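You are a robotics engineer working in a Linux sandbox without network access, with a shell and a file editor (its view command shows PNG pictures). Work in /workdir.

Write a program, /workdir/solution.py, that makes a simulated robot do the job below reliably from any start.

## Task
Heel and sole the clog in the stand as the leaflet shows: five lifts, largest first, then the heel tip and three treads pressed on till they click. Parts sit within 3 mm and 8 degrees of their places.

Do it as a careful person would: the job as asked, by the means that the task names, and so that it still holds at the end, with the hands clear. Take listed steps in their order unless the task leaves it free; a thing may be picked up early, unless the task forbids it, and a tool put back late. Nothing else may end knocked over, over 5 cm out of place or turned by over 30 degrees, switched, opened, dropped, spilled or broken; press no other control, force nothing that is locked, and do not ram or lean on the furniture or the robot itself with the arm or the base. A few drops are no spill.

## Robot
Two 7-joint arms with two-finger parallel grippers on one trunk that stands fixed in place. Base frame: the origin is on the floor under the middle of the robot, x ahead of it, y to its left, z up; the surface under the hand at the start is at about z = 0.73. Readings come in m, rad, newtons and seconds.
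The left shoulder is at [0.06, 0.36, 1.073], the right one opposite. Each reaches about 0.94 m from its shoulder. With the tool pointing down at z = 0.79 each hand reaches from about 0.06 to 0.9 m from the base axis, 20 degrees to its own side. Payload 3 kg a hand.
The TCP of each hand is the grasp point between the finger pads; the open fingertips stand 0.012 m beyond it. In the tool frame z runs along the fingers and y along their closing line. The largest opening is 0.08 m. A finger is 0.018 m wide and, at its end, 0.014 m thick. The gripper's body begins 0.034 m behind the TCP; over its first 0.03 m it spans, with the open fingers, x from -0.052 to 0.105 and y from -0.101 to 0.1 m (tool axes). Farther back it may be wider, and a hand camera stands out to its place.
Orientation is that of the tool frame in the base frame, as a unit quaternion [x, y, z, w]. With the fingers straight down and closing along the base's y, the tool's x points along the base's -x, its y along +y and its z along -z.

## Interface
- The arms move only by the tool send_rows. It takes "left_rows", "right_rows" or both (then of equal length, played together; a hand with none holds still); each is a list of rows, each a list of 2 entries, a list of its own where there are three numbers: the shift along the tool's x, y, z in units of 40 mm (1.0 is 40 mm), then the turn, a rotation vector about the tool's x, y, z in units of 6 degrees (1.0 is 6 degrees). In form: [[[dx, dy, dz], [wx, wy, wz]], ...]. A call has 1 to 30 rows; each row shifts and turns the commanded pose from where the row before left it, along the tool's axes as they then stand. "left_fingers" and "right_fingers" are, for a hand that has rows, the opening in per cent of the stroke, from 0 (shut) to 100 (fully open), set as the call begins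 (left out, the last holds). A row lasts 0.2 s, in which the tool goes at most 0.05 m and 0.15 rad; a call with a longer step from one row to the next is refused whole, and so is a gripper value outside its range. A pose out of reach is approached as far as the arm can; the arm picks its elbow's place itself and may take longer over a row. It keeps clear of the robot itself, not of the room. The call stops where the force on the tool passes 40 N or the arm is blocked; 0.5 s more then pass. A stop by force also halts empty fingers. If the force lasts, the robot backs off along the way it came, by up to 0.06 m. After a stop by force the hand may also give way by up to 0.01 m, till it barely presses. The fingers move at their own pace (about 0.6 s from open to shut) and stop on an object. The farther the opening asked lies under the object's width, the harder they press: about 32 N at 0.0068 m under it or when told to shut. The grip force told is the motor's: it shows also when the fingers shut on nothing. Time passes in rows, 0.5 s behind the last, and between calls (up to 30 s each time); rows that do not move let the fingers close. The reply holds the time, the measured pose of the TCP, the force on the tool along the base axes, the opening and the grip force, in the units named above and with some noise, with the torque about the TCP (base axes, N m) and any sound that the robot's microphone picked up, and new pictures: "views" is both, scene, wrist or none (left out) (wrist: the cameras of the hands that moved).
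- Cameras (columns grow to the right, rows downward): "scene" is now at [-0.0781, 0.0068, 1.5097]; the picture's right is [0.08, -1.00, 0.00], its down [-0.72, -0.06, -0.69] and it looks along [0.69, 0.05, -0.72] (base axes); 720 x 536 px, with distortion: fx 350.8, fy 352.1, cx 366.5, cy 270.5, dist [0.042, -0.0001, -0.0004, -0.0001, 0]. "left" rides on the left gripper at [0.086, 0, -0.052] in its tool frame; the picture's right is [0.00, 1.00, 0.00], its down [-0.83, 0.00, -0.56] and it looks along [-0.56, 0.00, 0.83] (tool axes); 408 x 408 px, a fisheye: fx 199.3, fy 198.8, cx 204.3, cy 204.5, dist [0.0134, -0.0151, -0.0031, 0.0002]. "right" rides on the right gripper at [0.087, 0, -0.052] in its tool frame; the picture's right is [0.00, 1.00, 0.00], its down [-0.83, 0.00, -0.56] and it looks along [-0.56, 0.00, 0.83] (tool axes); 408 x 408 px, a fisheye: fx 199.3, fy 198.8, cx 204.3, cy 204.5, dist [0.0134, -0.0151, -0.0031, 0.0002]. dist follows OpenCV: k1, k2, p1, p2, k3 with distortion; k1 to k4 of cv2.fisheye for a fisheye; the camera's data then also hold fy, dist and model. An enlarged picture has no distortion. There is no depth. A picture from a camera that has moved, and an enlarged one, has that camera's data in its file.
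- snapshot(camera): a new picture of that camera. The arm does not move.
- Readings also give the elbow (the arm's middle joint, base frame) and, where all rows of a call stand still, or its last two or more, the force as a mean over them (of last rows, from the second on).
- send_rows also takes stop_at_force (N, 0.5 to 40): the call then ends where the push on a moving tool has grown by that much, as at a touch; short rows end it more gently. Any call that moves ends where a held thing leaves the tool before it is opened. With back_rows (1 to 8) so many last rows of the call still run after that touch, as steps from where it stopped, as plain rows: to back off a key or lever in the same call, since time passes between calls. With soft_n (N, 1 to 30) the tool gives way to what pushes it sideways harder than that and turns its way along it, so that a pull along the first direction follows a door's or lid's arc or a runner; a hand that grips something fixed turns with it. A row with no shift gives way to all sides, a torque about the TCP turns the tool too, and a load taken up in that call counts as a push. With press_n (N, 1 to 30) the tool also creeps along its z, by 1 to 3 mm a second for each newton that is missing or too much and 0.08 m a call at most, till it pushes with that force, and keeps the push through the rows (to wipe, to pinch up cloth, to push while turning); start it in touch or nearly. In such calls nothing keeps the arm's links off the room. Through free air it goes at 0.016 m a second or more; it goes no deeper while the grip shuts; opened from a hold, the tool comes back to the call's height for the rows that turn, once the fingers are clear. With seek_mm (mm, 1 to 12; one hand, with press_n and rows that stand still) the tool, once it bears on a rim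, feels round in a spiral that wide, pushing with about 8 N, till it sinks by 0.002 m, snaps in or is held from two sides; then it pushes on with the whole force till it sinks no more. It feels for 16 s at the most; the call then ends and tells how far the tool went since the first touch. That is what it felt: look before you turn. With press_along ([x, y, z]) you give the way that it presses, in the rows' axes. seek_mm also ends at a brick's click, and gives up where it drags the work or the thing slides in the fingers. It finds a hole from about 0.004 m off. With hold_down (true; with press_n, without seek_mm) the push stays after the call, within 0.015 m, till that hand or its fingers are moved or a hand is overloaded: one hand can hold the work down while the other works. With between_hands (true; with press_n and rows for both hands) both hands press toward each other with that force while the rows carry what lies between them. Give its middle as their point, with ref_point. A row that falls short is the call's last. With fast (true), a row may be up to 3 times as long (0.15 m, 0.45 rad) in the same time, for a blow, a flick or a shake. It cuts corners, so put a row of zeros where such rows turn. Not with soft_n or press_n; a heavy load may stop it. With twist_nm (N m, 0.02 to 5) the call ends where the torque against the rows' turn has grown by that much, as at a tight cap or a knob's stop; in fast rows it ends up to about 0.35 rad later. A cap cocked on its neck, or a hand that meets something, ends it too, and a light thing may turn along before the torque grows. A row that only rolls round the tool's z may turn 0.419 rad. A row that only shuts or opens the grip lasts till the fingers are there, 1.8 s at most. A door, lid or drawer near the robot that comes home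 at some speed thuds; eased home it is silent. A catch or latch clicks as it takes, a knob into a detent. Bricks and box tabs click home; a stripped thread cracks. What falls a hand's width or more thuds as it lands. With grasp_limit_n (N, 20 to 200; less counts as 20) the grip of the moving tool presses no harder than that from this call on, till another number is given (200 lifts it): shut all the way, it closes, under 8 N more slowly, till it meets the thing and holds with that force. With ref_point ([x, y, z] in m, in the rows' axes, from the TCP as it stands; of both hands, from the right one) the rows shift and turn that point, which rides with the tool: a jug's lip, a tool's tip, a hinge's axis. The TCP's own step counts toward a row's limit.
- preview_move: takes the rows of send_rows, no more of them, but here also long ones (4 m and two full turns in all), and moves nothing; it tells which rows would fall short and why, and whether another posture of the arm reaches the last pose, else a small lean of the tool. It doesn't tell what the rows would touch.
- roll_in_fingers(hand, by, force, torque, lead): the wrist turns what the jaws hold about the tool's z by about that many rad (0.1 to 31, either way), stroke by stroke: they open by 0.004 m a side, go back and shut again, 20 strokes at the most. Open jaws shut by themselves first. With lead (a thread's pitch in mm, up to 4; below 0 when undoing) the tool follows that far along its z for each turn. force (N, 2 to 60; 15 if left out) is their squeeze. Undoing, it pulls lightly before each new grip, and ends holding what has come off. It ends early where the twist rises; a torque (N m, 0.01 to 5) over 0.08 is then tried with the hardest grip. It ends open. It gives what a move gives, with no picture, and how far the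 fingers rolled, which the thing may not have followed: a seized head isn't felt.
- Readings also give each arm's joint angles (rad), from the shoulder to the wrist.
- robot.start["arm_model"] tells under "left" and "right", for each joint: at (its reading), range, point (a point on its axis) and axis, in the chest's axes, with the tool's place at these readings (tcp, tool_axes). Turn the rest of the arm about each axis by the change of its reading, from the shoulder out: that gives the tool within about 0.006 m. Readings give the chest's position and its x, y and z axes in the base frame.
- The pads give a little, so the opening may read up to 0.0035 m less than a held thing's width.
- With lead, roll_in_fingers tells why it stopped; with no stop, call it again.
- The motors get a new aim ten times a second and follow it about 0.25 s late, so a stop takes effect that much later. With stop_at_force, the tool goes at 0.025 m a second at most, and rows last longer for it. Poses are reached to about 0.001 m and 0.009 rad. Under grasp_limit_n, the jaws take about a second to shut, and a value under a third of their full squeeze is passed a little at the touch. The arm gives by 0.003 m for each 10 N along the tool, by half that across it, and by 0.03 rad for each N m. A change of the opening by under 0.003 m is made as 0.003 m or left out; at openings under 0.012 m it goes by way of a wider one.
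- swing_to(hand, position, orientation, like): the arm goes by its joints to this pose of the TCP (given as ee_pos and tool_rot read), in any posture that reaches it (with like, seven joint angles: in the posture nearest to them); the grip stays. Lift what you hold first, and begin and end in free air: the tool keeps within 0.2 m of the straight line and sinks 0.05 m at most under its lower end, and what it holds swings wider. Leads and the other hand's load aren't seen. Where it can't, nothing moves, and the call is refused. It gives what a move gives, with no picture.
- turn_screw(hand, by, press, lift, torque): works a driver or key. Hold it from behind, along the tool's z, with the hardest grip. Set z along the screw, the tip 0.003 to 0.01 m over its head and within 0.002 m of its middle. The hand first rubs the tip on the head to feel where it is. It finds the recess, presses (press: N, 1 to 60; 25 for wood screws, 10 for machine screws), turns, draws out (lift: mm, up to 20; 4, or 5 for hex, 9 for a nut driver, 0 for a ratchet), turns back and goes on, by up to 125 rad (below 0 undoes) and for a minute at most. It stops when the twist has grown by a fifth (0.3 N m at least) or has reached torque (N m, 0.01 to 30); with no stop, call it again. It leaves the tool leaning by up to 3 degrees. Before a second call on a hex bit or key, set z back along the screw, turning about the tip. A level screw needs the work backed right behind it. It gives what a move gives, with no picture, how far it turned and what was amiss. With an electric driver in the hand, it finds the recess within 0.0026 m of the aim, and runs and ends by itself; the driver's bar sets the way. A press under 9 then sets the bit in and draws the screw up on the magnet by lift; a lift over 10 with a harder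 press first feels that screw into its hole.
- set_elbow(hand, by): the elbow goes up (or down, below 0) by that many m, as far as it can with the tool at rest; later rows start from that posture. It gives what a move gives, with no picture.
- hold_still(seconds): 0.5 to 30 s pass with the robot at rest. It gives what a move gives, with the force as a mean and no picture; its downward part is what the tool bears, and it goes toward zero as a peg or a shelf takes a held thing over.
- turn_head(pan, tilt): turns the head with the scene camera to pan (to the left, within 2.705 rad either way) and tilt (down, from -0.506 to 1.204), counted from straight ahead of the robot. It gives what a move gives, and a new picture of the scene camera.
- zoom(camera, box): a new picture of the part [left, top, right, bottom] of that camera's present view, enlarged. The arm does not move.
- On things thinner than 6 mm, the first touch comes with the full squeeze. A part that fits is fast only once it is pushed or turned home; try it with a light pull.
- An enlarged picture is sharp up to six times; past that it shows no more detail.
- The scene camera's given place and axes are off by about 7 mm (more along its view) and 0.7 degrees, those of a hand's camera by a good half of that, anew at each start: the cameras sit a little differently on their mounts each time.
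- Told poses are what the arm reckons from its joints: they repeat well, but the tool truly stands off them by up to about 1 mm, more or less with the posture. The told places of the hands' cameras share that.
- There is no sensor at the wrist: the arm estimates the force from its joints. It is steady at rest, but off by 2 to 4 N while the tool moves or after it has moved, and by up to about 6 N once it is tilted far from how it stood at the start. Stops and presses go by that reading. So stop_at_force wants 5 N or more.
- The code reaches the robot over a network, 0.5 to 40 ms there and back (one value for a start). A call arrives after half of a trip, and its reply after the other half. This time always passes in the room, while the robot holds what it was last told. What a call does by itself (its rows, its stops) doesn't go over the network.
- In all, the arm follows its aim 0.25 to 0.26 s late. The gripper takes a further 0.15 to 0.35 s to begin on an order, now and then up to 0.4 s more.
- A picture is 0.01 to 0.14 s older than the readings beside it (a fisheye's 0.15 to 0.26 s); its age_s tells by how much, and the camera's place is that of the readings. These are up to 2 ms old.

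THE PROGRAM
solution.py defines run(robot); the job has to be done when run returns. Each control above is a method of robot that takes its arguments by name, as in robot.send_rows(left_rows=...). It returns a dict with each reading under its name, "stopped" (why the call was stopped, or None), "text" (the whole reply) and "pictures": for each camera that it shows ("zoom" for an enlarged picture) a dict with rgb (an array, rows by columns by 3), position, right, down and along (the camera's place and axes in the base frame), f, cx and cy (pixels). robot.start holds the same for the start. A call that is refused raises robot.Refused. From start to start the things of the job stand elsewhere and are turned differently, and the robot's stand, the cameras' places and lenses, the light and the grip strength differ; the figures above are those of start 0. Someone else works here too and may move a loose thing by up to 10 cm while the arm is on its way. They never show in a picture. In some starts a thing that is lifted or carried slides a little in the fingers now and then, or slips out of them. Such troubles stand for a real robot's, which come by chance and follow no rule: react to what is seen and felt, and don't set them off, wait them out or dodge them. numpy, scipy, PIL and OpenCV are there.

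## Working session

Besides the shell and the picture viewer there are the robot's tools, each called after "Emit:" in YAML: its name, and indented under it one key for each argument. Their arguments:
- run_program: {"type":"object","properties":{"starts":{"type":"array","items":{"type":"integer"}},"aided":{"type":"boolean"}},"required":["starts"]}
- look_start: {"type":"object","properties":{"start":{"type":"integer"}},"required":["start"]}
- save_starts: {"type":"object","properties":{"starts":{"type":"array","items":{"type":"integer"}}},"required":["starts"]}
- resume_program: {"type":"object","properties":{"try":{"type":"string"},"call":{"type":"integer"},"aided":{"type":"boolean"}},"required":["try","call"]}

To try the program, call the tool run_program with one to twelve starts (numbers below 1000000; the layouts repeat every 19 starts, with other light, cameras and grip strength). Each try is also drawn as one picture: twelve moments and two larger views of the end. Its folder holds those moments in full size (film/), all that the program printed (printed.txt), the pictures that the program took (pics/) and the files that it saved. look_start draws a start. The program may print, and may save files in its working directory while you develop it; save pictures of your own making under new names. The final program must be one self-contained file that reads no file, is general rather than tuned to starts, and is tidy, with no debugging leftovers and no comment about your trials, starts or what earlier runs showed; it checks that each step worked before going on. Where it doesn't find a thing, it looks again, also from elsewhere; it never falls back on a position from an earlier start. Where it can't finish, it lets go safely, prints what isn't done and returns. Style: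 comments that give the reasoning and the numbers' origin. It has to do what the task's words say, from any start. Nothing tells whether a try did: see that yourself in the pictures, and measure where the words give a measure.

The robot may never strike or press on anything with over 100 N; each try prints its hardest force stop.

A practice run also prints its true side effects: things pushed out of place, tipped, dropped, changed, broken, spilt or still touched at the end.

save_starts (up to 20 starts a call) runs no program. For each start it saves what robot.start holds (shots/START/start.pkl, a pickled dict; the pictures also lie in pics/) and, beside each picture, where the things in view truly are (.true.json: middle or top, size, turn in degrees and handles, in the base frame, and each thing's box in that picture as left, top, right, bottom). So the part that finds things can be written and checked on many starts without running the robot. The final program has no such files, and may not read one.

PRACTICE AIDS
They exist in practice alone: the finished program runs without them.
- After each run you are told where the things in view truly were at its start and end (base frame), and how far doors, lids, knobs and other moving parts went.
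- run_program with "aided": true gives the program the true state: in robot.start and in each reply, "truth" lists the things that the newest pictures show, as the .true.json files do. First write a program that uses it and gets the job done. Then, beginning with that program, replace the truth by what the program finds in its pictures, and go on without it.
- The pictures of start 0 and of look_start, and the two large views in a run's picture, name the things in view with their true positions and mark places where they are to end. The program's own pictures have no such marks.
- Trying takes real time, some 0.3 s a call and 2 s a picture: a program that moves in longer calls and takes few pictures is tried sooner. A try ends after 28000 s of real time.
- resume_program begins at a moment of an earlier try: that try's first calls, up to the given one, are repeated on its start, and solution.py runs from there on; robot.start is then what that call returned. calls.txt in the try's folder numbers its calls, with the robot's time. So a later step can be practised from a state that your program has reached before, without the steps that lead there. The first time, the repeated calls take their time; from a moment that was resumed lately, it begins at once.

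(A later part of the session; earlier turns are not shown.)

```bash
cd /workdir; cat src/a_geometry.py src/b_shapes.py
```

```text
"""Heel and sole a clog: five lifts over the two heel pins, then heel tip and treads pressed home.

Lengths are in mm and angles in degrees; metres appear only in the calls to the robot.

The holes clear the pins by 0.4 mm, while a hand camera is mounted several mm off. So each hand
camera is first calibrated against its own finger pads and the clog. Every thing is then located
by fitting the contour of its measured shape to the edges in a picture, and a held part and its
place on the clog are measured by the same camera just before they are joined.
"""
import copy
import functools
import itertools

import cv2
import numpy as np
from numpy.lib.stride_tricks import sliding_window_view
from scipy.optimize import linear_sum_assignment
from scipy.spatial import ConvexHull
from scipy.spatial.transform import Rotation

UP = np.array([0.0, 0.0, 1.0])
inverse = np.linalg.inv


class Trouble(Exception):
    """A step did not work."""


class NotFound(Trouble):
    """A thing did not turn up in any search, so there is no use in trying again."""


# ---------------------------------------------------------------------------------------------
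# Poses (4 x 4 matrices) and convex solids
# ---------------------------------------------------------------------------------------------

def pose(x=0.0, y=0.0, z=0.0, about_x=0.0, about_y=0.0, yaw=0.0):
    """A shift and a turn; the three angles are a rotation vector."""
    matrix = np.eye(4)
    matrix[:3, :3] = cv2.Rodrigues(np.radians([about_x, about_y, yaw], dtype=float))[0]
    matrix[:3, 3] = x, y, z
    return matrix


def difference(start, end):
    """The six numbers for which start @ pose(*numbers) is end."""
    step = inverse(start) @ end
    return np.r_[step[:3, 3], Rotation.from_matrix(step[:3, :3]).as_rotvec(degrees=True)]


def apart(first, second):
    """Distance and angle between two poses."""
    step = difference(first, second)
    return np.linalg.norm(step[:3]), np.linalg.norm(step[3:])


def apply(matrix, points):
    return np.asarray(points, float) @ matrix[:3, :3].T + matrix[:3, 3]


def unit(vectors):
    return vectors / (np.linalg.norm(vectors, axis=-1, keepdims=True) + 1e-12)


def wrap(angle):
    return (angle + 180.0) % 360.0 - 180.0


def yaw_of(matrix):
    """Heading of a pose, taken from its y axis, which a leaning hand keeps level."""
    forward = np.cross(matrix[:3, 1], UP) * np.sign(matrix[2, 2])
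    return np.degrees(np.arctan2(forward[1], forward[0]))


def tilt_of(matrix):
    return np.degrees(np.arccos(min(1.0, abs(matrix[2, 2]))))


def at_height(matrix, z):
    return pose(z=z - matrix[2, 3]) @ matrix


def hand_down(x, y, z, yaw, lean=0.0):
    """A tool pose with the fingers down and the camera toward yaw; lean lifts the camera."""
    return pose(x, y, z, yaw=yaw) @ pose(about_x=180) @ pose(about_y=lean)


def box(xs, ys, zs):
    return np.array(list(itertools.product(xs, ys, zs)), float)


class Solid:
    """The convex hull of some points."""

    def __init__(self, corners):
        hull = ConvexHull(corners)
        self.corners = hull.points[hull.vertices]
        self.planes = np.unique(hull.equations.round(4), axis=0)

    def hides(self, eye, points, margin):
        """Which points lie in or behind the solid, grown by margin, as seen from eye."""
        at_eye = self.planes[:, :3] @ eye + self.planes[:, 3] - margin
        at_end = points @ self.planes[:, :3].T + self.planes[:, 3] - margin
        fall = at_eye - at_end
        crossing = at_eye / np.where(abs(fall) < 1e-9, 1e-9, fall)
        enter = np.where(fall > -1e-9, crossing, 0.0).max(axis=1)
        leave = np.where(fall > -1e-9, 1.0, crossing).min(axis=1)
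        return np.maximum(enter, 0.0) < np.minimum(leave, 1.0)

    def top(self, where, places):
        """Height of the solid, set at where, over some places (x, y); 0 beside it."""
        planes = self.planes @ inverse(where)
        rising = np.where(abs(planes[:, 2]) < 1e-4, 1e-4, planes[:, 2])
        heights = -(places @ planes[:, :2].T + planes[:, 3]) / rising
        top = heights[:, rising > 0].min(axis=1)
        return np.where(top >= heights[:, rising < 0].max(axis=1), top, 0.0)


def hidden(eye, points, blockers):
    """Which points are hidden from eye by any of the blockers: (solid, its pose, margin)."""
    result = np.zeros(len(points), bool)
    for solid, where, margin in blockers:
        back = inverse(where)
        result |= solid.hides(apply(back, eye), apply(back, points), margin)
    return result


# ---------------------------------------------------------------------------------------------
# The kit and the hand, as measured in enlarged pictures. A shape's contour(eye) gives points
# and tangents, in the shape's own frame, along which an eye sees edges.
# ---------------------------------------------------------------------------------------------

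TABLE_Z = 730.0                     # given, roughly; the height of the clog then corrects it
MAT_THICK = 6.0
THICK = 10.0                        # of every part
SEAT_Z, SOLE_Z = 40.0, 90.0         # heel seat and forepart over the mat
PIN_TOP, STUD_TOP = 96.0, 95.0
PINS_X = (-96.0, -78.0)             # the clog's x runs from its middle toward the toe
HEEL_X = -89.0                      # centre of the round back of every lift
STUDS = ((28.0, 13.0), (62.0, 17.0), (96.0, 8.0))       # x and half spacing of each pair
RIB_HALF, RIB_FOOT = 1.7, 9.1       # half the width of a tread's ribs, and where they begin
HOLE_RADIUS, PIN_RADIUS, PIN_END_RADIUS = 2.87, 2.46, 1.29

FINGER_TIP = 12.0                   # given: the fingertips stand this far beyond the TCP
PALM = 34.0                         # given: the gripper's body begins this far behind it
STROKE = 80.0


def circle(centre, radius, degrees):
    """Points and tangents of a level arc."""
    out = np.c_[np.cos(np.radians(degrees)), np.sin(np.radians(degrees)), np.zeros(len(degrees))]
    return np.asarray(centre) + radius * out, np.cross(UP, out)


def segment(start, end, count):
    start, end = np.asarray(start, float), np.asarray(end, float)
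    return np.linspace(start, end, count), np.tile(unit(end - start), (count, 1))


def join(pieces):
    return tuple(np.concatenate(column) for column in zip(*pieces))


def rounded_outline(arcs, spacing=1.6):
    """Points and tangents round a chain of arcs (x, y, radius, from, to) joined by straights."""
    curves = []
    for x, y, radius, start, end in arcs:
        count = max(2, int(np.radians(end - start) * radius / spacing) + 1)
        curves.append(circle((x, y, 0), radius, np.linspace(start, end, count)))
    pieces = []
    for curve, following in zip(curves, curves[1:] + curves[:1]):
        start, end = curve[0][-1], following[0][0]
        points, tangents = segment(start, end, int(np.linalg.norm(end - start) / spacing) + 1)
        pieces += [curve, (points[1:-1], tangents[1:-1])]
    return join(pieces)


def grazing_normal(points, tangents, eye):
    """The outward surface normal at which the line of sight just grazes an edge."""
    normal = unit(np.cross(tangents, eye - points))
    return normal * np.sign(np.sum(normal * np.cross(tangents, UP), axis=1))[:, None]


class Part:
    """A flat part. Its frame lies on its underside, with x toward the toe once it is mounted."""

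    def __init__(self, name, arcs, height, bevel, seat, grips, soft, sockets, ribs=()):
        self.name, self.height, self.bevel, self.soft = name, height, bevel, soft
        self.is_lift = name.endswith("lift")    # its sockets go right through, and have play
        self.sockets = sockets                  # x and y of each
        self.ribs = ribs                        # x and half length of the ribs on its top
        self.seat = seat                        # its pose on the clog
        self.grips = grips                      # (x of the TCP, yaw of the hand) for mounting it
        self.rim, self.tangents = rounded_outline(arcs)
        self.outward = np.cross(self.tangents, UP)
        self.middle = (self.rim.min(axis=0) + self.rim.max(axis=0)) / 2
        moments = cv2.moments(self.rim[:, :2].astype(np.float32))
        self.centroid = np.array([moments["m10"] / moments["m00"], 0.0, 0.0])
        self.radius = np.linalg.norm(self.rim, axis=1).max()
        self.plane_z = height
        self.squash = np.eye(4)
        self.solid = Solid(np.r_[self.rim[::2], self.rim[::2] + height * UP])

    def squeezed(self, along, by):
        """The part as it is when the jaws shorten it along some direction."""
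        part, shrink = copy.copy(self), np.eye(4)
        shrink[:3, :3] -= np.outer(along, along) * by / np.ptp(self.rim @ along)
        part.squash = pose(*self.middle) @ shrink @ pose(*-self.middle)
        return part

    def contour(self, eye, enlarged=False):
        # The silhouette runs along the far end of the sides that face the eye, along the near
        # end of the others, and straight up where the two meet.
        below = eye[2] < 0
        facing = np.sum((eye - self.rim) * self.outward, axis=1) > 0
        core = self.rim - self.bevel * self.outward
        core[:, 2] = np.where(facing != below, self.bevel, self.height - self.bevel)
        pieces = [(core + self.bevel * grazing_normal(core, self.tangents, eye), self.tangents)]
        for index in np.flatnonzero(facing != np.roll(facing, 1)):
            sight = unit((eye - self.rim[index]) * [1, 1, 0])
            side = np.cross(sight, UP)
            side *= np.sign(side @ self.outward[index])
            foot = self.rim[np.argmax(self.rim @ side)] if abs(side @ self.outward[index]) > 0.9 \
                else self.rim[index]
            slant = np.linalg.norm((eye - foot)[:2]) / np.linalg.norm(eye - foot)
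            if slant > 0.4:
                pieces.append(segment(foot + 2.5 * UP, foot + (self.height - 2.5) * UP, 4))
        for x, y in self.sockets if below or self.is_lift else ():
            pieces.append(circle((x, y, 0 if below else self.height), HOLE_RADIUS, np.arange(0, 360, 30)))
        for (x, half), side in itertools.product(self.ribs if enlarged and not below else (), (-1, 1)):
            edge = x + side * RIB_HALF
            # Seen at a slant, the near flank of a rib is a dark line with two edges.
            flank = side * unit(eye - [edge, 0, THICK])[0] > 0.55
            for z in (THICK, RIB_FOOT) if flank else (THICK,):
                pieces.append(segment((edge, 3 - half, z), (edge, half - 3, z), 9 if flank else 4))
            pieces.append(segment((x - 0.7, side * half, THICK - 0.2), (x + 0.7, side * half, THICK - 0.2), 2))
        points, tangents = join(pieces)
        return apply(self.squash, points), tangents


def heel_part(name, layer):
    """Lifts and tip are D-shaped, share their flat front and lose 2 mm of radius per layer."""
    radius, front, bevel = 28.95 - 2 * layer, 25.9, 0.6
    arcs = [(0, 0, radius, 90, 270), (front - bevel, bevel - radius, bevel, 270, 360),
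            (front - bevel, radius - bevel, bevel, 0, 90)]
    # Across, the 18 mm pads just lie on the straight sides; lengthwise they take both ends.
    grips = [(8.0, 0), (8.0, 180), ((front - radius) / 2, 90), ((front - radius) / 2, 270)]
    seat = pose(HEEL_X, 0, SEAT_Z + layer * THICK)
    return Part(name, arcs, 9.95, bevel, seat, grips, soft=layer == 5, sockets=[(x - HEEL_X, 0) for x in PINS_X])


def tread(name, studs, rear_width, front_width, yaws, soft=True):
    """Treads are trapezoids, 30 mm long, with round corners and their sockets half way along."""
    corner = 3.0
    slope = np.arctan2(rear_width - front_width, 60.0)
    inner_x = 15.0 - corner
    middle = (rear_width + front_width) / 4 - corner / np.cos(slope)
    rear, front, angle = middle + inner_x * np.tan(slope), middle - inner_x * np.tan(slope), np.degrees(slope)
    arcs = [(inner_x, front, corner, 0, 90 - angle), (-inner_x, rear, corner, 90 - angle, 180),
            (-inner_x, -rear, corner, 180, 270 + angle), (inner_x, -front, corner, 270 + angle, 360)]
    ribs = [(at, (rear_width + front_width) / 4 - at * np.tan(slope) - 4) for at in np.linspace(-10, 10, 4)]
    x, y = studs
    return Part(name, arcs, 9.5, 0.85, pose(x, 0, SOLE_Z), [(0.0, yaw) for yaw in yaws], soft, [(0, -y), (0, y)], ribs)


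HEEL_PARTS = [heel_part(name, layer) for layer, name in enumerate(
    ["largest lift", "large lift", "medium lift", "small lift", "smallest lift", "heel tip"])]
# The leaflet puts the treads on in one step. The two that taper strongly are held by their
# parallel ends, so they go first, while there is still room for a finger between them.
TREADS = [tread("toe plate", STUDS[2], 49.9, 28.0, (90, 270), soft=False),
          tread("ball tread", STUDS[0], 46.0, 58.1, (90, 270)),
          tread("front tread", STUDS[1], 58.0, 52.0, (0, 180))]
PARTS = HEEL_PARTS + TREADS
TURN_OVER = pose(z=THICK, about_x=180)  # leaves a part's outline where it was


class Clog:
    """The clog as it lies in its stand. Its frame is on the mat, under its middle."""

    # x, half width and height of the upturned face; a 2 mm chamfer runs along its sides.
    STATIONS = np.array([
        (-120, 6.7, 40), (-112.3, 18.8, 40), (-102, 26, 40), (-88, 29.1, 40), (-61, 28.1, 40),
        (-45.2, 27.1, 45.8), (-27.2, 28.1, 61.7), (-3, 33.4, 86.1), (11.8, 36.1, 90),
        (44.3, 39, 90), (74.1, 36.3, 90), (97.7, 28.2, 90), (112, 18, 90), (120, 6.1, 90)], float)
    plane_z = (SEAT_Z + SOLE_Z) / 2
    radius = 125.0

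    def __init__(self):
        corners = np.r_[self.STATIONS * [1, -1, 1], self.STATIONS[::-1]]
        pieces = []
        for start, end in zip(corners, np.roll(corners, -1, axis=0)):
            count = max(3, int(np.linalg.norm(end - start) / 3.5))
            points, tangents = segment(start, end, count + 2)
            pieces.append((points[1:-1], tangents[1:-1]))
        self.rim, self.tangents = join(pieces)
        self.shoulder = self.rim + 2.0 * (np.sign(self.rim) * [0, 1, 0] - UP)
        self.outward = unit(np.cross(self.tangents, UP))
        self.posts = [(x, 0.0, SEAT_Z, PIN_TOP) for x in PINS_X]
        self.posts += [(x, side * y, SOLE_Z, STUD_TOP) for x, y in STUDS for side in (-1, 1)]
        self.pins = [Solid(box((x - 2.5, x + 2.5), (y - 2.5, y + 2.5), (foot, top))) for x, y, foot, top in self.posts]
        self.body = [self.slab(self.STATIONS[first:last]) for first, last in ((0, 5), (4, 7), (6, 9), (8, 14))]
        # The stand: foot plate, heel rest with its stops, toe rest with its stops; then the strap.
        self.stand = [Solid(box(xs, (-half, half), zs)) for xs, half, zs in (
            ((-135, 135), 45, (0, 10)), ((-122, -73), 35, (0, 35)), ((-128, -121), 15, (0, 38)),
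            ((84, 120), 36, (0, 68)), ((84, 93), 39, (0, 76)), ((120, 127), 15, (0, 88)), ((14, 76), 42, (30, 74)))]

    @staticmethod
    def slab(stations):
        top = np.r_[stations, stations * [1, -1, 1]]
        return Solid(np.r_[top, top - 18 * UP])

    def contour(self, eye, enlarged=False):
        # The sides that face the eye end among straps and stops, so only the others are used.
        far = np.sum(unit(eye - self.rim) * self.outward, axis=1) < 0.03
        normal = grazing_normal(self.rim, self.tangents, eye)
        outer = np.sum((self.shoulder - self.rim) * normal, axis=1) > 0
        pieces = [(np.where(outer[:, None], self.shoulder, self.rim)[far], self.tangents[far])]
        for x, y, foot, top in self.posts:
            pieces.append(circle((x, y, top), PIN_END_RADIUS, np.arange(0, 360, 45)))
            side = PIN_RADIUS * unit(np.cross(eye - [x, y, 0], UP))
            count = 14 if foot == SEAT_Z else 2
            for flank in (side, -side):
                pieces.append(segment(flank + [x, y, foot + 1], flank + [x, y, top - 2.5], count))
        points, tangents = join(pieces)
        seen = ~hidden(eye, points, [(solid, np.eye(4), -0.7) for solid in self.body[2:]])
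        return points[seen], tangents[seen]


class FinishedClog:
    """The sample that stands on the mat: the same clog, right way up."""

    plane_z, radius = 55.0, 125.0

    def __init__(self, clog):
        def footbed(face):
            x, y, z = face.T
            return np.c_[x, y + 2 * np.sign(y), SOLE_Z + THICK - z + np.interp(x, (-55, -10, 110), (15.7, 22, 24))]

        off_strap = abs(clog.rim[:, 0] - 45) > 33
        self.rim, self.tangents = footbed(clog.rim[off_strap]), clog.tangents[off_strap] * [1, 1, -1]
        arch = np.array([(42, 0), (42, 45), (30, 72), (14, 83), (0, 86)])     # the strap, at its rear
        self.body = [Solid([(x, side * y, z * share) for x, share in ((13, 1), (77, 0.82))
                            for y, z in arch for side in (-1, 1)])]
        for stations in (clog.STATIONS[:7], clog.STATIONS[6:9], clog.STATIONS[10:]):
            top = footbed(np.r_[stations, stations * [1, -1, 1]])
            self.body.append(Solid(np.r_[top, top * [1, 1, 0]]))

    def contour(self, eye, enlarged=False):
        far = np.sum(unit(eye - self.rim) * np.cross(self.tangents, UP), axis=1) < 0.2
        far &= ~hidden(eye, self.rim, [(self.body[0], np.eye(4), -3)])
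        return self.rim[far], self.tangents[far]


class Mat:
    """The work mat. Its frame is in the middle of its top, with x across it."""

    half = np.array([130.0, 360.0])

    def __init__(self):
        corners = np.array([(1, -1, 0), (1, 1, 0), (-1, 1, 0), (-1, -1, 0)]) * np.r_[self.half, 0]
        self.rim, self.tangents = join([segment(start, end, int(np.linalg.norm(end - start) / 8))
                                        for start, end in zip(corners, np.roll(corners, -1, axis=0))])

    def contour(self, eye, enlarged=False):
        facing = np.sum((eye - self.rim) * np.cross(self.tangents, UP), axis=1) > 0
        return self.rim - MAT_THICK * np.outer(facing, UP), self.tangents

    def beyond(self, where, points):
        """How far points lie outside the mat; below 0 on it."""
        return (abs(apply(inverse(where), points)[:, :2]) - self.half).max(axis=1)


CLOG, MAT = Clog(), Mat()
SAMPLE = FinishedClog(CLOG)


def pad_edges(opening):
    """Straight edges of the black pads and their white backing, in the tool frame."""
    edges = [((7, 1.5, 11.42), (7, 7.5, 11.42)), ((-9, 1.5, -5.12), (-9, 6.5, -5.12)),
             ((9, 9.4, 8), (9, 9.4, -4)), ((9, 14.35, 8), (9, 14.35, -4)),
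             ((7, 8.5, -5.12), (-7, 8.5, -5.12))]
    shift = np.array([0, opening / 2, 0])
    return join([segment((start + shift) * [1, side, 1], (end + shift) * [1, side, 1], 6)
                 for start, end in edges for side in (-1, 1)])


PAD = Solid(box((-9, 9), (0, 14.5), (-5.5, FINGER_TIP)))
FINGER = Solid(np.r_[box((-9, 9), (8, 16), (-5,)), box((-11, 11), (14, 27), (-22, -PALM))])
HAND_BODY = Solid(box((-20, 20), (-101, 101), (-PALM, -100)))


def filled(xs, ys, zs, spacing):
    """Points all through a box."""
    return box(*(np.linspace(*ends, int(abs(ends[1] - ends[0]) / step) + 2) for ends, step in zip((xs, ys, zs), spacing)))


FINGER_POINTS = np.r_[filled((-9, 9), (0, 14.5), (FINGER_TIP, -5), (3, 3, 10)),
                      filled((-11, 11), (5, 27), (-14, -PALM), (4, 4, 12))]
HAND_POINTS = np.r_[filled((-19, 19), (-101, 101), (-PALM, -50), (7, 7, 25)),       # the gripper's body
                    filled((-26, 26), (-103, 103), (-75, -130), (14, 9, 30)),       # widening to the wrist
                    filled((-53, -28), (-17, 17), (-44, -84), (7, 7, 25)),          # a box on its back
                    filled((72, 108), (-14, 14), (-48, -80), (7, 7, 25)),           # the camera
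                    filled((28, 72), (-8, 8), (-68, -90), (7, 9, 25)),              # and its bracket
                    filled((-48, 48), (-48, 48), (-105, -260), (16, 16, 50))]       # the wrist


def hand_blockers(tool, opening):
    """What hides things from the hand's own camera."""
    jaws = [tool @ pose(yaw=yaw) @ pose(y=opening / 2) for yaw in (0, 180)]
    return [(solid, jaw, 0.8) for jaw in jaws for solid in (PAD, FINGER)] + [(HAND_BODY, tool, 1.0)]
```

```bash
cd /workdir; cat src/c_vision.py src/d_arm.py
```

```text
# ---------------------------------------------------------------------------------------------
# Pictures, and fitting shapes to them
# ---------------------------------------------------------------------------------------------

HELD = (3, 3, 3, 3, 3, 6)           # how far a held part may be off a guess: x, y, z and three turns


def camera_pose(picture):
    matrix = np.eye(4)
    axes = np.array([picture["right"], picture["down"], picture["along"]], float).T
    matrix[:3, :3] = Rotation.from_matrix(axes).as_matrix()
    matrix[:3, 3] = 1000 * np.asarray(picture["position"], float)
    return matrix


def project(lens, camera, points):
    """Pixels of points, for a pinhole, radially distorting or fisheye lens."""
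    local = apply(inverse(camera), points)
    sideways = np.hypot(local[:, 0], local[:, 1]) + 1e-9
    if lens.get("model") == "fisheye":
        angle = np.minimum(np.arctan2(sideways, local[:, 2]), 1.5)
        radius = angle * np.polyval(np.r_[lens["dist"][::-1], 1], angle ** 2)
    else:
        radius = np.minimum(sideways / np.maximum(local[:, 2], 1e-3), 5.0)
        if lens.get("model") == "radial":
            radius = radius * (1 + lens["dist"][0] * radius ** 2)
    focal = [lens["f"], lens.get("fy", lens["f"])]
    return local[:, :2] * (radius / sideways)[:, None] * focal + [lens["cx"], lens["cy"]]


def sample(image, pixels):
    return cv2.remap(image, pixels.astype(np.float32), None, cv2.INTER_LINEAR,
                     borderMode=cv2.BORDER_REPLICATE)


def plane_grid(frame, xs, ys, z=0.0):
    """Points of a level grid in a frame, indexed [x, y]."""
    grid = np.stack(np.meshgrid(xs, ys, [z], indexing="ij"), axis=-1)[:, :, 0]
    return apply(frame, grid.reshape(-1, 3))


class View:
    """A picture and where it was taken from. A hand's view follows that hand's calibration."""

    def __init__(self, picture, arm=None):
        self.lens, self.arm, self.told = picture, arm, camera_pose(picture)
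        self.enlarged = picture.get("model") not in ("fisheye", "radial")
        self.blockers = []
        if arm:
            # The camera's axes are told ten times finer than the tool's quaternion.
            self.tool = self.told @ inverse(arm.told_mount)
            self.tool[:3, 3] = arm.tool[:3, 3]
            self.opening = arm.opening
            self.blockers = hand_blockers(self.tool, arm.opening)
        lab = cv2.cvtColor(np.asarray(picture["rgb"], np.float32) / 255, cv2.COLOR_RGB2Lab)
        self.lab = cv2.GaussianBlur(lab, (0, 0), 0.8)
        self.size = np.array(lab.shape[1::-1])
        # Most of any picture is plain, so its median gradient is its grain.
        self.grain = max(0.15, np.median(np.linalg.norm(self.lab[2:] - self.lab[:-2], axis=2)) / 2)

    @property
    def camera(self):
        return self.tool @ self.arm.mount if self.arm else self.told

    @property
    def eye(self):
        return self.camera[:3, 3]

    def project(self, points):
        return project(self.lens, self.camera, points)

    def scale(self, point):
        """Pixels per mm at a point."""
        sight = point - self.eye
        ends = self.project(np.array([point, point + unit(np.cross(self.camera[:3, 1], sight))]))
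        return max(0.05, np.linalg.norm(ends[1] - ends[0]))

    def sees(self, points, blockers=None):
        """Which points are in the picture and, if blockers are given, not hidden."""
        pixels = self.project(points)
        seen = np.all((pixels > 3) & (pixels < self.size - 4), axis=1)
        if self.lens.get("model") == "fisheye":             # its corners are black
            seen &= np.linalg.norm(pixels - self.size / 2, axis=1) < 0.51 * self.size[0]
        if blockers is not None:
            seen[seen] = ~hidden(self.eye, points[seen], self.blockers + list(blockers))
        return seen


class Edges:
    """The picture's edges next to a predicted contour: one search across each of its points."""

    def __init__(self, view, points, tangents, frame, reach):
        self.view, self.points = view, points
        placed = apply(frame, points)
        at = view.project(placed)
        along = unit(view.project(placed + 0.1 * tangents @ frame[:3, :3].T) - at)
        self.normals = along[:, ::-1] * [1, -1]
        self.scale = view.scale(placed.mean(axis=0))
        span = max(3, int(round(reach * self.scale)))
        steps = np.arange(-span - 1, span + 2)
        lines = at[:, None] + steps[:, None] * self.normals[:, None]
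        profile = np.mean([sample(view.lab, lines + aside * along[:, None]) for aside in (-1, 0, 1)], axis=0)
        slope = np.linalg.norm(profile[:, 2:] - profile[:, :-2], axis=2) / 2
        before, here, after = slope[:, :-2], slope[:, 1:-1], slope[:, 2:]
        merit = here * ((here > before) & (here >= after)) * np.exp(-(steps[2:-2] / span) ** 2)
        best = (np.arange(len(points)), merit.argmax(axis=1))
        bend = np.minimum(before[best] - 2 * here[best] + after[best], -1e-6)
        offset = steps[2:-2][best[1]] + np.clip((before[best] - after[best]) / (2 * bend), -0.5, 0.5)
        self.found = at + offset[:, None] * self.normals
        self.weights = np.clip(merit[best] / view.grain / 3 - 0.5, 0, 1)
        # The shapes are known to about 0.15 mm, an edge is found to about 0.4 px.
        self.sigma = np.hypot(0.15 * self.scale, 0.4)
        self.tolerance = max(1.5, span / 3 / self.sigma)

    def misses(self, frame, camera):
        """How far the contour lies from the edges, in standard deviations."""
        at = project(self.view.lens, camera, apply(frame, self.points))
        return np.sum((at - self.found) * self.normals, axis=1) / self.sigma


def contour_edges(view, shape, where, reach, blockers):
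    """Edges for the visible contour of a shape, or None if next to nothing of it shows."""
    points, tangents = shape.contour(apply(inverse(where), view.eye), view.scale(where[:3, 3]) > 3)
    seen = view.sees(apply(where, points), blockers)
    return Edges(view, points[seen], tangents[seen], where, reach) if seen.sum() >= 15 else None


def adjust(misses, matches, sigmas, drift):
    """One robust Gauss-Newton step. The unknowns have already drifted from their prior values."""
    weights = np.concatenate([edges.weights for edges in matches])
    tolerance = np.concatenate([np.full(len(edges.weights), edges.tolerance) for edges in matches])
    start = misses(np.zeros(len(sigmas)))
    jacobian = np.array([(misses(step) - start) / 0.01 for step in 0.01 * np.eye(len(sigmas))]).T
    stiffness = 1 / np.square(sigmas)
    step = np.zeros(len(sigmas))
    for _ in range(8):
        # Neighbouring points err alike, so each counts as a third of a measurement.
        trust = weights / 3 / (1 + ((start + jacobian @ step) / tolerance) ** 2)
        step = -np.linalg.solve(jacobian.T @ (jacobian * trust[:, None]) + np.diag(stiffness),
                                jacobian.T @ (trust * start) + stiffness * drift)
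    return step


def score_of(fitted):
    return fitted[1]


def agreement(matches, where):
    """The share of the visible contour that lies on an edge of the picture."""
    return float(np.mean(np.concatenate(
        [edges.weights / (1 + (edges.misses(where, edges.view.camera) / 2) ** 4) for edges in matches])))


def fit(shape, guess, views, sigmas, blockers=(), reaches=(3.0, 2.0, 1.2, 0.8)):
    """Refine a pose against the views. Returns the pose and its agreement, 0 to 1."""
    where = guess
    for reach in reaches:
        matches = [edges for view in views if (edges := contour_edges(view, shape, where, reach, blockers))]
        if not matches:
            return guess, 0.0

        def misses(step):
            moved = where @ pose(*step)
            return np.concatenate([edges.misses(moved, edges.view.camera) for edges in matches])

        where = where @ pose(*adjust(misses, matches, sigmas, difference(guess, where)))
    return where, agreement(matches, where)


def contrast(part, where, views, blockers):
    """The share of a part's border whose colour outside differs from that of the part's top."""
    differs = []
    for view in views:
        facing = np.sum((apply(inverse(where), view.eye) - part.rim) * part.outward, axis=1) > 0
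        inside = apply(where, part.rim - 2.5 * part.outward + part.height * UP)
        outside = apply(where, part.rim + 2.5 * part.outward + part.height * np.outer(~facing, UP))
        seen = view.sees(inside, blockers) & view.sees(outside, blockers)
        if seen.sum() >= 15:
            # Lightness counts half, as shadows change it.
            inner, outer = (sample(view.lab, view.project(points[seen])[None])[0] * [0.5, 1, 1]
                            for points in (inside, outside))
            spread, step = (np.linalg.norm(colours - np.median(inner, axis=0), axis=1) for colours in (inner, outer))
            differs.append(np.clip(step / (np.percentile(spread, 75) + 1.0) - 1, 0, 1))
    return float(np.mean(np.concatenate(differs))) if differs else 0.0


def sockets_show(part, where, view):
    """Whether the upturned face of a part has its sockets. They are under half as light as the face."""
    height = THICK if where[2, 2] > 0 else 0
    shades = []
    for x, y in part.sockets:
        rings = [circle((x, y - np.copysign(aside, y), height), 1.8, np.arange(0, 360, 30))[0] for aside in (0, 6.5)]
        shades.append([np.median(sample(view.lab, view.project(apply(where, ring))[None])[0, :, 0]) for ring in rings])
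    return all(socket < 0.75 * face for socket, face in shades)


def fit_part(part, guess, views, sigmas, blockers, **options):
    """Like fit, for a part that may not be there at all, or not that way up."""
    where, score = fit(part, guess, views, sigmas, blockers, **options)
    if not views[0].enlarged:                   # from afar, the grain of wood can pass for a contour
        score *= contrast(part, where, views, blockers)
    elif not part.is_lift and sockets_show(part, where, views[0]) != (where[2, 2] < 0):
        score /= 2
    # The rest of an outline that is partly hidden may be the mat's edge or a clog's.
    top = apply(where, part.rim + (part.height if where[2, 2] > 0 else 0) * UP)
    veiled = np.mean([hidden(view.eye, top, blockers) for view in views])
    return where, score * (1 - 0.7 * veiled)


DIRECTIONS = 18


def edge_maps(view, frame, half, step, z, blockers):
    """For each direction, how well an edge runs that way on a plane seen in the view."""
    axis = np.arange(-half, half + 1) * step
    points = plane_grid(frame, axis, axis, z)
    shape = (len(axis), len(axis))
    shrink = max(1.0, step * view.scale(frame[:3, 3]))
    source = view.lab if shrink < 1.5 else cv2.GaussianBlur(view.lab, (0, 0), 0.45 * shrink)
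    flat = sample(source, view.project(points).reshape(*shape, 2))
    dx, dy = (cv2.Sobel(flat, -1, *order, scale=1 / 8) for order in ((0, 1), (1, 0)))
    xx, yy, xy = (dx * dx).sum(axis=2), (dy * dy).sum(axis=2), (dx * dy).sum(axis=2)
    unseen = ~view.sees(points, blockers).reshape(shape)
    floor = 1.0 + 2 * np.median(np.sqrt(xx + yy))
    maps = []
    for angle in np.arange(DIRECTIONS) * np.pi / DIRECTIONS:
        c, s = np.cos(angle), np.sin(angle)
        along = np.sqrt(abs(c * c * xx + 2 * c * s * xy + s * s * yy))
        across = np.sqrt(abs(s * s * xx - 2 * c * s * xy + c * c * yy))
        response = np.clip((across - along) / (across + floor), 0, 1).astype(np.float32)
        response = cv2.dilate(response, np.ones((3, 3), np.uint8))
        response[unseen] = 0.3                  # what is hidden speaks neither for nor against
        maps.append((255 * response).astype(np.uint8))
    return np.array(maps)


def search(view, shapes, frame, radius, yaws, step, blockers=()):
    """Slide and turn the shapes' contours over the plane of frame, within radius of its origin.

    Returns the best (score, shape, pose) of each shape and yaw, best first."""
    shifts = int(np.ceil(radius / step))
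    margin = int((max(shape.radius for shape in shapes) + 25) / step)
    plane_z = shapes[0].plane_z
    maps = edge_maps(view, frame, shifts + margin, step, plane_z, blockers)
    windows = sliding_window_view(maps, (2 * shifts + 1,) * 2, axis=(1, 2))
    eye = apply(inverse(frame), view.eye)

    def on_plane(points):
        return (eye + (points - eye) * ((eye[2] - plane_z) / (eye[2] - points[:, 2]))[:, None])[:, :2]

    results = []
    for shape, yaw in itertools.product(shapes, yaws):
        turn = pose(yaw=yaw)
        points, tangents = shape.contour(apply(turn.T, eye))
        flat = on_plane(apply(turn, points))
        heading = on_plane(apply(turn, points + 0.1 * tangents)) - flat
        direction = np.round(np.arctan2(heading[:, 1], heading[:, 0]) / np.pi * DIRECTIONS).astype(int)
        cells = np.clip(np.round(flat / step).astype(int) + margin, 0, 2 * margin)
        scores = windows[direction % DIRECTIONS, cells[:, 0], cells[:, 1]].sum(axis=0, dtype=np.uint32)
        best = np.array(np.unravel_index(scores.argmax(), scores.shape))
        results.append((scores.max() / 255 / len(points), shape, frame @ pose(*(best - shifts) * step, yaw=yaw)))
    return sorted(results, key=lambda result: -result[0])


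def fit_held(part, view, grip, widely=True):
    """How a part sits in the fingers now. Returns the tool's pose in its frame and the agreement."""
    guess = view.tool @ inverse(grip)

    def between_pads(where):
        rim = apply(inverse(view.tool) @ where, part.rim + part.height / 2 * UP)
        sides = rim[abs(rim[:, 0]) < 9, 1]
        return np.array([sides.min(), sides.max()]) if len(sides) else np.zeros(2)

    def attempt(where, reaches):
        # Only its size in the picture tells how far off it is, so the squeeze must be right.
        for stage in (reaches, (1.2, 0.8), (0.8, 0.8)):
            # The pads give by 0.8 mm; what more the opening lacks, rubber has given.
            lack = np.clip(np.ptp(between_pads(where)) - view.opening - 0.8, 0, 3.5 * part.soft)
            along = unit((inverse(where) @ view.tool)[:3, 1] * [1, 1, 0])
            where, score = fit(part.squeezed(along, lack), where, [view], HELD, reaches=stage)
        score *= abs(between_pads(where) - np.array([-0.5, 0.5]) * view.opening).max() < 3
        # Of two fits that are about as good, the one nearer to how it sat before is the likelier.
        return score - np.dot(apart(guess, where), (0.006, 0.003)), where, score

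    def starts():
        yield guess
        # It may have turned as the jaws shut, slid down, or swung about their closing line.
        for swing, sunk in itertools.product((0, 8, -8, 16, -16, 26, -26, 38, -38) if widely else (), (0, 4)):
            frame = view.tool @ pose(z=6 + sunk, about_y=swing) @ pose(z=-6) @ inverse(grip)
            yield search(view, [part], frame, 14, range(-48, 49, 3), 1.0)[0][2]

    fits = []
    for start in starts():
        # A wide search for edges can take a strong one nearby for a faint one that is right.
        fits += [attempt(start, reaches) for reaches in ((1.0, 0.8), (3.0, 2.0, 1.2))]
        _, where, score = max(fits, key=lambda result: result[0])
        if score > 0.85:
            break
    return inverse(where) @ view.tool, score


def calibrate(arm, views, clog, blockers):
    """Fit a hand camera's mount, and the clog with it, to views taken with open fingers.

    The pads tie the camera to the tool; the clog, seen from several sides, shows its tilt.
    Returns the clog's pose and its agreement."""
    sigmas = np.array([5, 5, 8, 0.7, 0.7, 0.7, 20, 20, 5, 0.15, 0.15, 5])
    guess = clog
    for reach in (8, 5, 3, 2, 1.2, 1.2):
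        pads = [Edges(view, *pad_edges(view.opening), view.tool, min(reach, 1.5))
                for view in views if view.sees(apply(view.tool, pad_edges(view.opening)[0])).all()]
        rims = [edges for view in views if (edges := contour_edges(view, CLOG, clog, reach, blockers))]
        if not rims:
            return guess, 0.0

        def misses(step):
            mount, moved = arm.mount @ pose(*step[:6]), clog @ pose(*step[6:])
            return np.concatenate([edges.misses(edges.view.tool, edges.view.tool @ mount) for edges in pads]
                                  + [edges.misses(moved, edges.view.tool @ mount) for edges in rims])

        step = adjust(misses, pads + rims, sigmas,
                      np.r_[difference(arm.told_mount, arm.mount), difference(guess, clog)])
        arm.mount, clog = arm.mount @ pose(*step[:6]), clog @ pose(*step[6:])
    return clog, agreement(rims, clog)


def find_pads(arm, views):
    """A first correction of a hand camera's mount: the shift that puts the pads on their edges."""
    points, tangents = pad_edges(views[0].opening)
    shifts = plane_grid(np.eye(4), *[np.arange(-12, 12.1, 0.75)] * 2)
    best = (-1.0, None)
    slopes = np.mean([np.square([cv2.Sobel(view.lab[:, :, 0], -1, *order) for order in ((1, 0), (0, 1))])
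                      for view in views], axis=0) ** 0.25
    for depth in np.arange(-21, 21.1, 1.5):
        offsets = (shifts + depth * UP) @ arm.told_mount[:3, :3].T
        at = project(views[0].lens, arm.told_mount, (points - offsets[:, None]).reshape(-1, 3))
        at = at.reshape(len(offsets), -1, 2)
        level = abs(tangents[:, 1])             # edges along y run level in the picture
        contrast = level * (sample(slopes[1], at) - sample(slopes[0], at) / 2) + (1 - level) * sample(slopes[0], at)
        scores = contrast.mean(axis=1)
        if scores.max() > best[0]:
            best = (scores.max(), offsets[scores.argmax()])
    arm.mount = pose(*best[1]) @ arm.told_mount


# ---------------------------------------------------------------------------------------------
# The arms
# ---------------------------------------------------------------------------------------------

ROW_MM, ROW_DEGREES, ROWS_PER_CALL = 40.0, 6.0, 30      # units and limit of send_rows
STILL = [[0.0, 0.0, 0.0], [0.0, 0.0, 0.0]]
LOWER_HALF = unit(box(*[np.linspace(-2.5, 2.5, 11)] * 2, (-1,)))        # of a ball


class Arm:
    """One arm with its hand camera. It keeps track of the pose that it has been commanded to."""

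    def __init__(self, robot, side):
        self.robot, self.side = robot, side
        self.outward = 1 if side == "left" else -1
        self.reading = robot.start
        self.lens = robot.start["pictures"][side]
        self.aim = self.tool
        self.clicked = False                    # set when a click is heard while this arm moves
        self.told_mount = inverse(self.tool) @ camera_pose(self.lens)
        self.mount = self.told_mount
        shoulder = np.add(robot.start["chest position"], robot.start["arm_model"][side]["point"][0])
        self.shoulder = 1000 * shoulder

    @property
    def tool(self):
        matrix = np.eye(4)
        matrix[:3, :3] = Rotation.from_quat(self.reading[self.side + "_tool_rot"]).as_matrix()
        matrix[:3, 3] = 1000 * np.array(self.reading[self.side + "_ee_pos"])
        return matrix

    @property
    def opening(self):
        return 1000 * self.reading[self.side + "_grip_width"]

    @property
    def joints(self):
        return list(self.reading[self.side + "_joint angles"])

    def wrist(self, tool):
        """Where the last joint but one is: 207 mm up the tool and 88 mm toward the shoulder."""
        along = tool[:3, 2]
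        offset = self.shoulder - (tool[:3, 3] - 207 * along)
        return tool[:3, 3] - 207 * along + 88 * unit(offset - (offset @ along) * along)

    def stretch(self, tool):
        return np.linalg.norm(self.wrist(tool) - self.shoulder)

    def forearm(self, tool):
        """Points on the underside of the forearm, with the elbow up. It bulges on its inner side."""
        wrist, span = self.wrist(tool), self.stretch(tool)
        # Upper arm and forearm are 327 and 393 mm long; the forearm is cranked by 12 degrees.
        dip = 12 + np.degrees(np.arccos(min(1.0, (span ** 2 + 393 ** 2 - 327 ** 2) / (2 * span * 393))))
        ahead = apply(pose(0, 0, 0, *dip * unit(np.cross(UP, wrist - self.shoulder))), (wrist - self.shoulder) / span)
        aside = self.outward * unit(np.cross(tool[:3, 2], ahead))
        return np.concatenate([wrist - back * ahead + out * aside + radius * LOWER_HALF for back, out, radius in (
            (0, -10, 55), (0, 30, 55), (0, 70, 55), (70, 80, 38), (130, 75, 38), (210, 15, 65), (290, 0, 62))])

    def twist(self, tool):
        """The last joint's angle, counted from the middle of its range of 164 degrees each way."""
        bearing = np.degrees(np.arctan2(*(tool[:3, 3] - self.shoulder)[1::-1]))
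        return wrap(self.outward * (yaw_of(tool) - 180 - bearing) + 45)

    def reaches(self, tool):
        # preview_move puts the limit at a stretch of 720 mm.
        return self.stretch(tool) < 714 and abs(self.twist(tool)) < 150

    def rows_through(self, poses, step, turn):
        rows, here = [], self.aim
        for there in poses:
            shift, spin = np.split(difference(here, there), 2)
            count = int(np.ceil(max(np.linalg.norm(shift) / step, np.linalg.norm(spin) / turn, 1e-6)))
            for done in range(count):
                axes = pose(0, 0, 0, *spin * done / count)[:3, :3]
                rows.append([(shift @ axes / count / ROW_MM).tolist(), (spin / count / ROW_DEGREES).tolist()])
            here = there
        return rows

    def previews_well(self, *poses):
        """Whether the robot itself finds the poses in reach, one after the other."""
        path = self.turning_path(self.aim, poses[0], 90, 1000) + list(poses[1:])
        reply = self.robot.preview_move(**{self.side + "_rows": self.rows_through(path, 1000, 120)})
        return "fall short" not in reply["text"]

    def send(self, rows, opening=None, **options):
        if opening is not None:
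            options[self.side + "_fingers"] = float(np.clip(100 * opening / STROKE, 0, 100))
        self.reading = self.robot.send_rows(**{self.side + "_rows": rows}, **options)
        self.clicked |= "snap" in str(self.reading.get("heard"))
        return self.reading

    def move(self, *poses, step=40.0, **options):
        """Go through the poses and come to rest. False if a force or a lost load stopped the arm."""
        for _ in range(3):
            # Pictures are up to 0.26 s old, and the tool creeps for a second after its last row.
            rows = self.rows_through(poses, step, 7.5) + [STILL] * 4
            for first in range(0, len(rows), ROWS_PER_CALL):
                if self.send(rows[first:first + ROWS_PER_CALL], **options)["stopped"]:
                    self.aim = self.tool
                    return False
            distance, angle = apart(poses[-1], self.tool)
            if distance < 4.0 and angle < 2.0:
                # Friction leaves the tool a little off its aim; leaning the reckoned aim toward
                # the reading keeps it from drifting without copying that noise.
                self.aim = poses[-1] @ pose(*0.25 * difference(poses[-1], self.tool))
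                return True
            self.aim, poses = self.tool, poses[-1:]
        raise Trouble(f"the {self.side} arm falls short of its goal")

    def swing(self, goal, like):
        """Go to a pose by the joints, in the posture nearest to like. False if the arm was stopped."""
        try:
            self.reading = self.robot.swing_to(
                hand=self.side, position=(goal[:3, 3] / 1000).tolist(),
                orientation=Rotation.from_matrix(goal[:3, :3]).as_quat().tolist(), like=like)
        except self.robot.Refused:
            return False
        self.aim = self.tool
        return not self.reading["stopped"]

    def feel(self, goal, step):
        """Move by short rows until something is touched. True if nothing was."""
        # The force reading is off by up to 4 N in motion.
        return self.move(goal, step=step, stop_at_force=8.0)

    def press(self, force, **options):
        """Push straight down for a while."""
        down = -self.tool[2, :3]
        self.send([STILL] * 10, press_n=force, press_along=down.tolist(), **options)
        self.aim = self.tool

    def press_till_click(self):
        # Push fits take up to 30 N.
        for force in (20, 30):
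            if not self.clicked:
                self.press(force)

    def settle(self, target):
        """Work off what friction has left between the tool and the target."""
        for _ in range(3):
            error = difference(self.tool, target)
            if np.linalg.norm(error[:3]) < 0.4 and np.linalg.norm(error[3:]) < 0.5:
                break
            self.move(self.aim @ pose(*0.8 * error))

    def grip(self, opening):
        self.send([STILL] * 6, opening)

    def look(self):
        return View(self.robot.snapshot(camera=self.side)["pictures"][self.side], self)

    def look_at(self, points, margin=8.0):
        """An enlarged view of the points and margin mm round them."""
        camera = self.tool @ self.mount
        pixels = project(self.lens, camera, points)
        size = self.lens["rgb"].shape[0]
        margin *= self.lens["f"] / np.linalg.norm(np.mean(points, axis=0) - camera[:3, 3])
        # Under a sixth of the picture shows no more detail; over two thirds it is too skewed.
        side = int(np.clip(np.ptp(pixels, axis=0).max() + 2 * margin, size / 6, size / 1.5))
        corner = np.clip((pixels.min(axis=0) + pixels.max(axis=0) - side) / 2, 0, size - side)
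        left, top = corner.astype(int).tolist()
        reply = self.robot.zoom(camera=self.side, box=[left, top, left + side, top + side])
        return View(reply["pictures"]["zoom"], self)

    def turning_path(self, start, end, turn=20.0, step=80.0):
        """Poses from start to end that take the last joint the way round that its range allows."""
        swing = self.outward * (self.twist(end) - self.twist(start))
        swing += wrap(yaw_of(end) - yaw_of(start) - swing)
        rest = difference(pose(yaw=swing) @ start, end)[3:]
        count = int(max(abs(swing) / turn, apart(start, end)[0] / step)) + 1
        poses = []
        for share in np.arange(1, count + 1) / count:
            between = pose(yaw=share * swing) @ start @ pose(0, 0, 0, *share * rest)
            between[:3, 3] = (1 - share) * start[:3, 3] + share * end[:3, 3]
            poses.append(between)
        return poses
```

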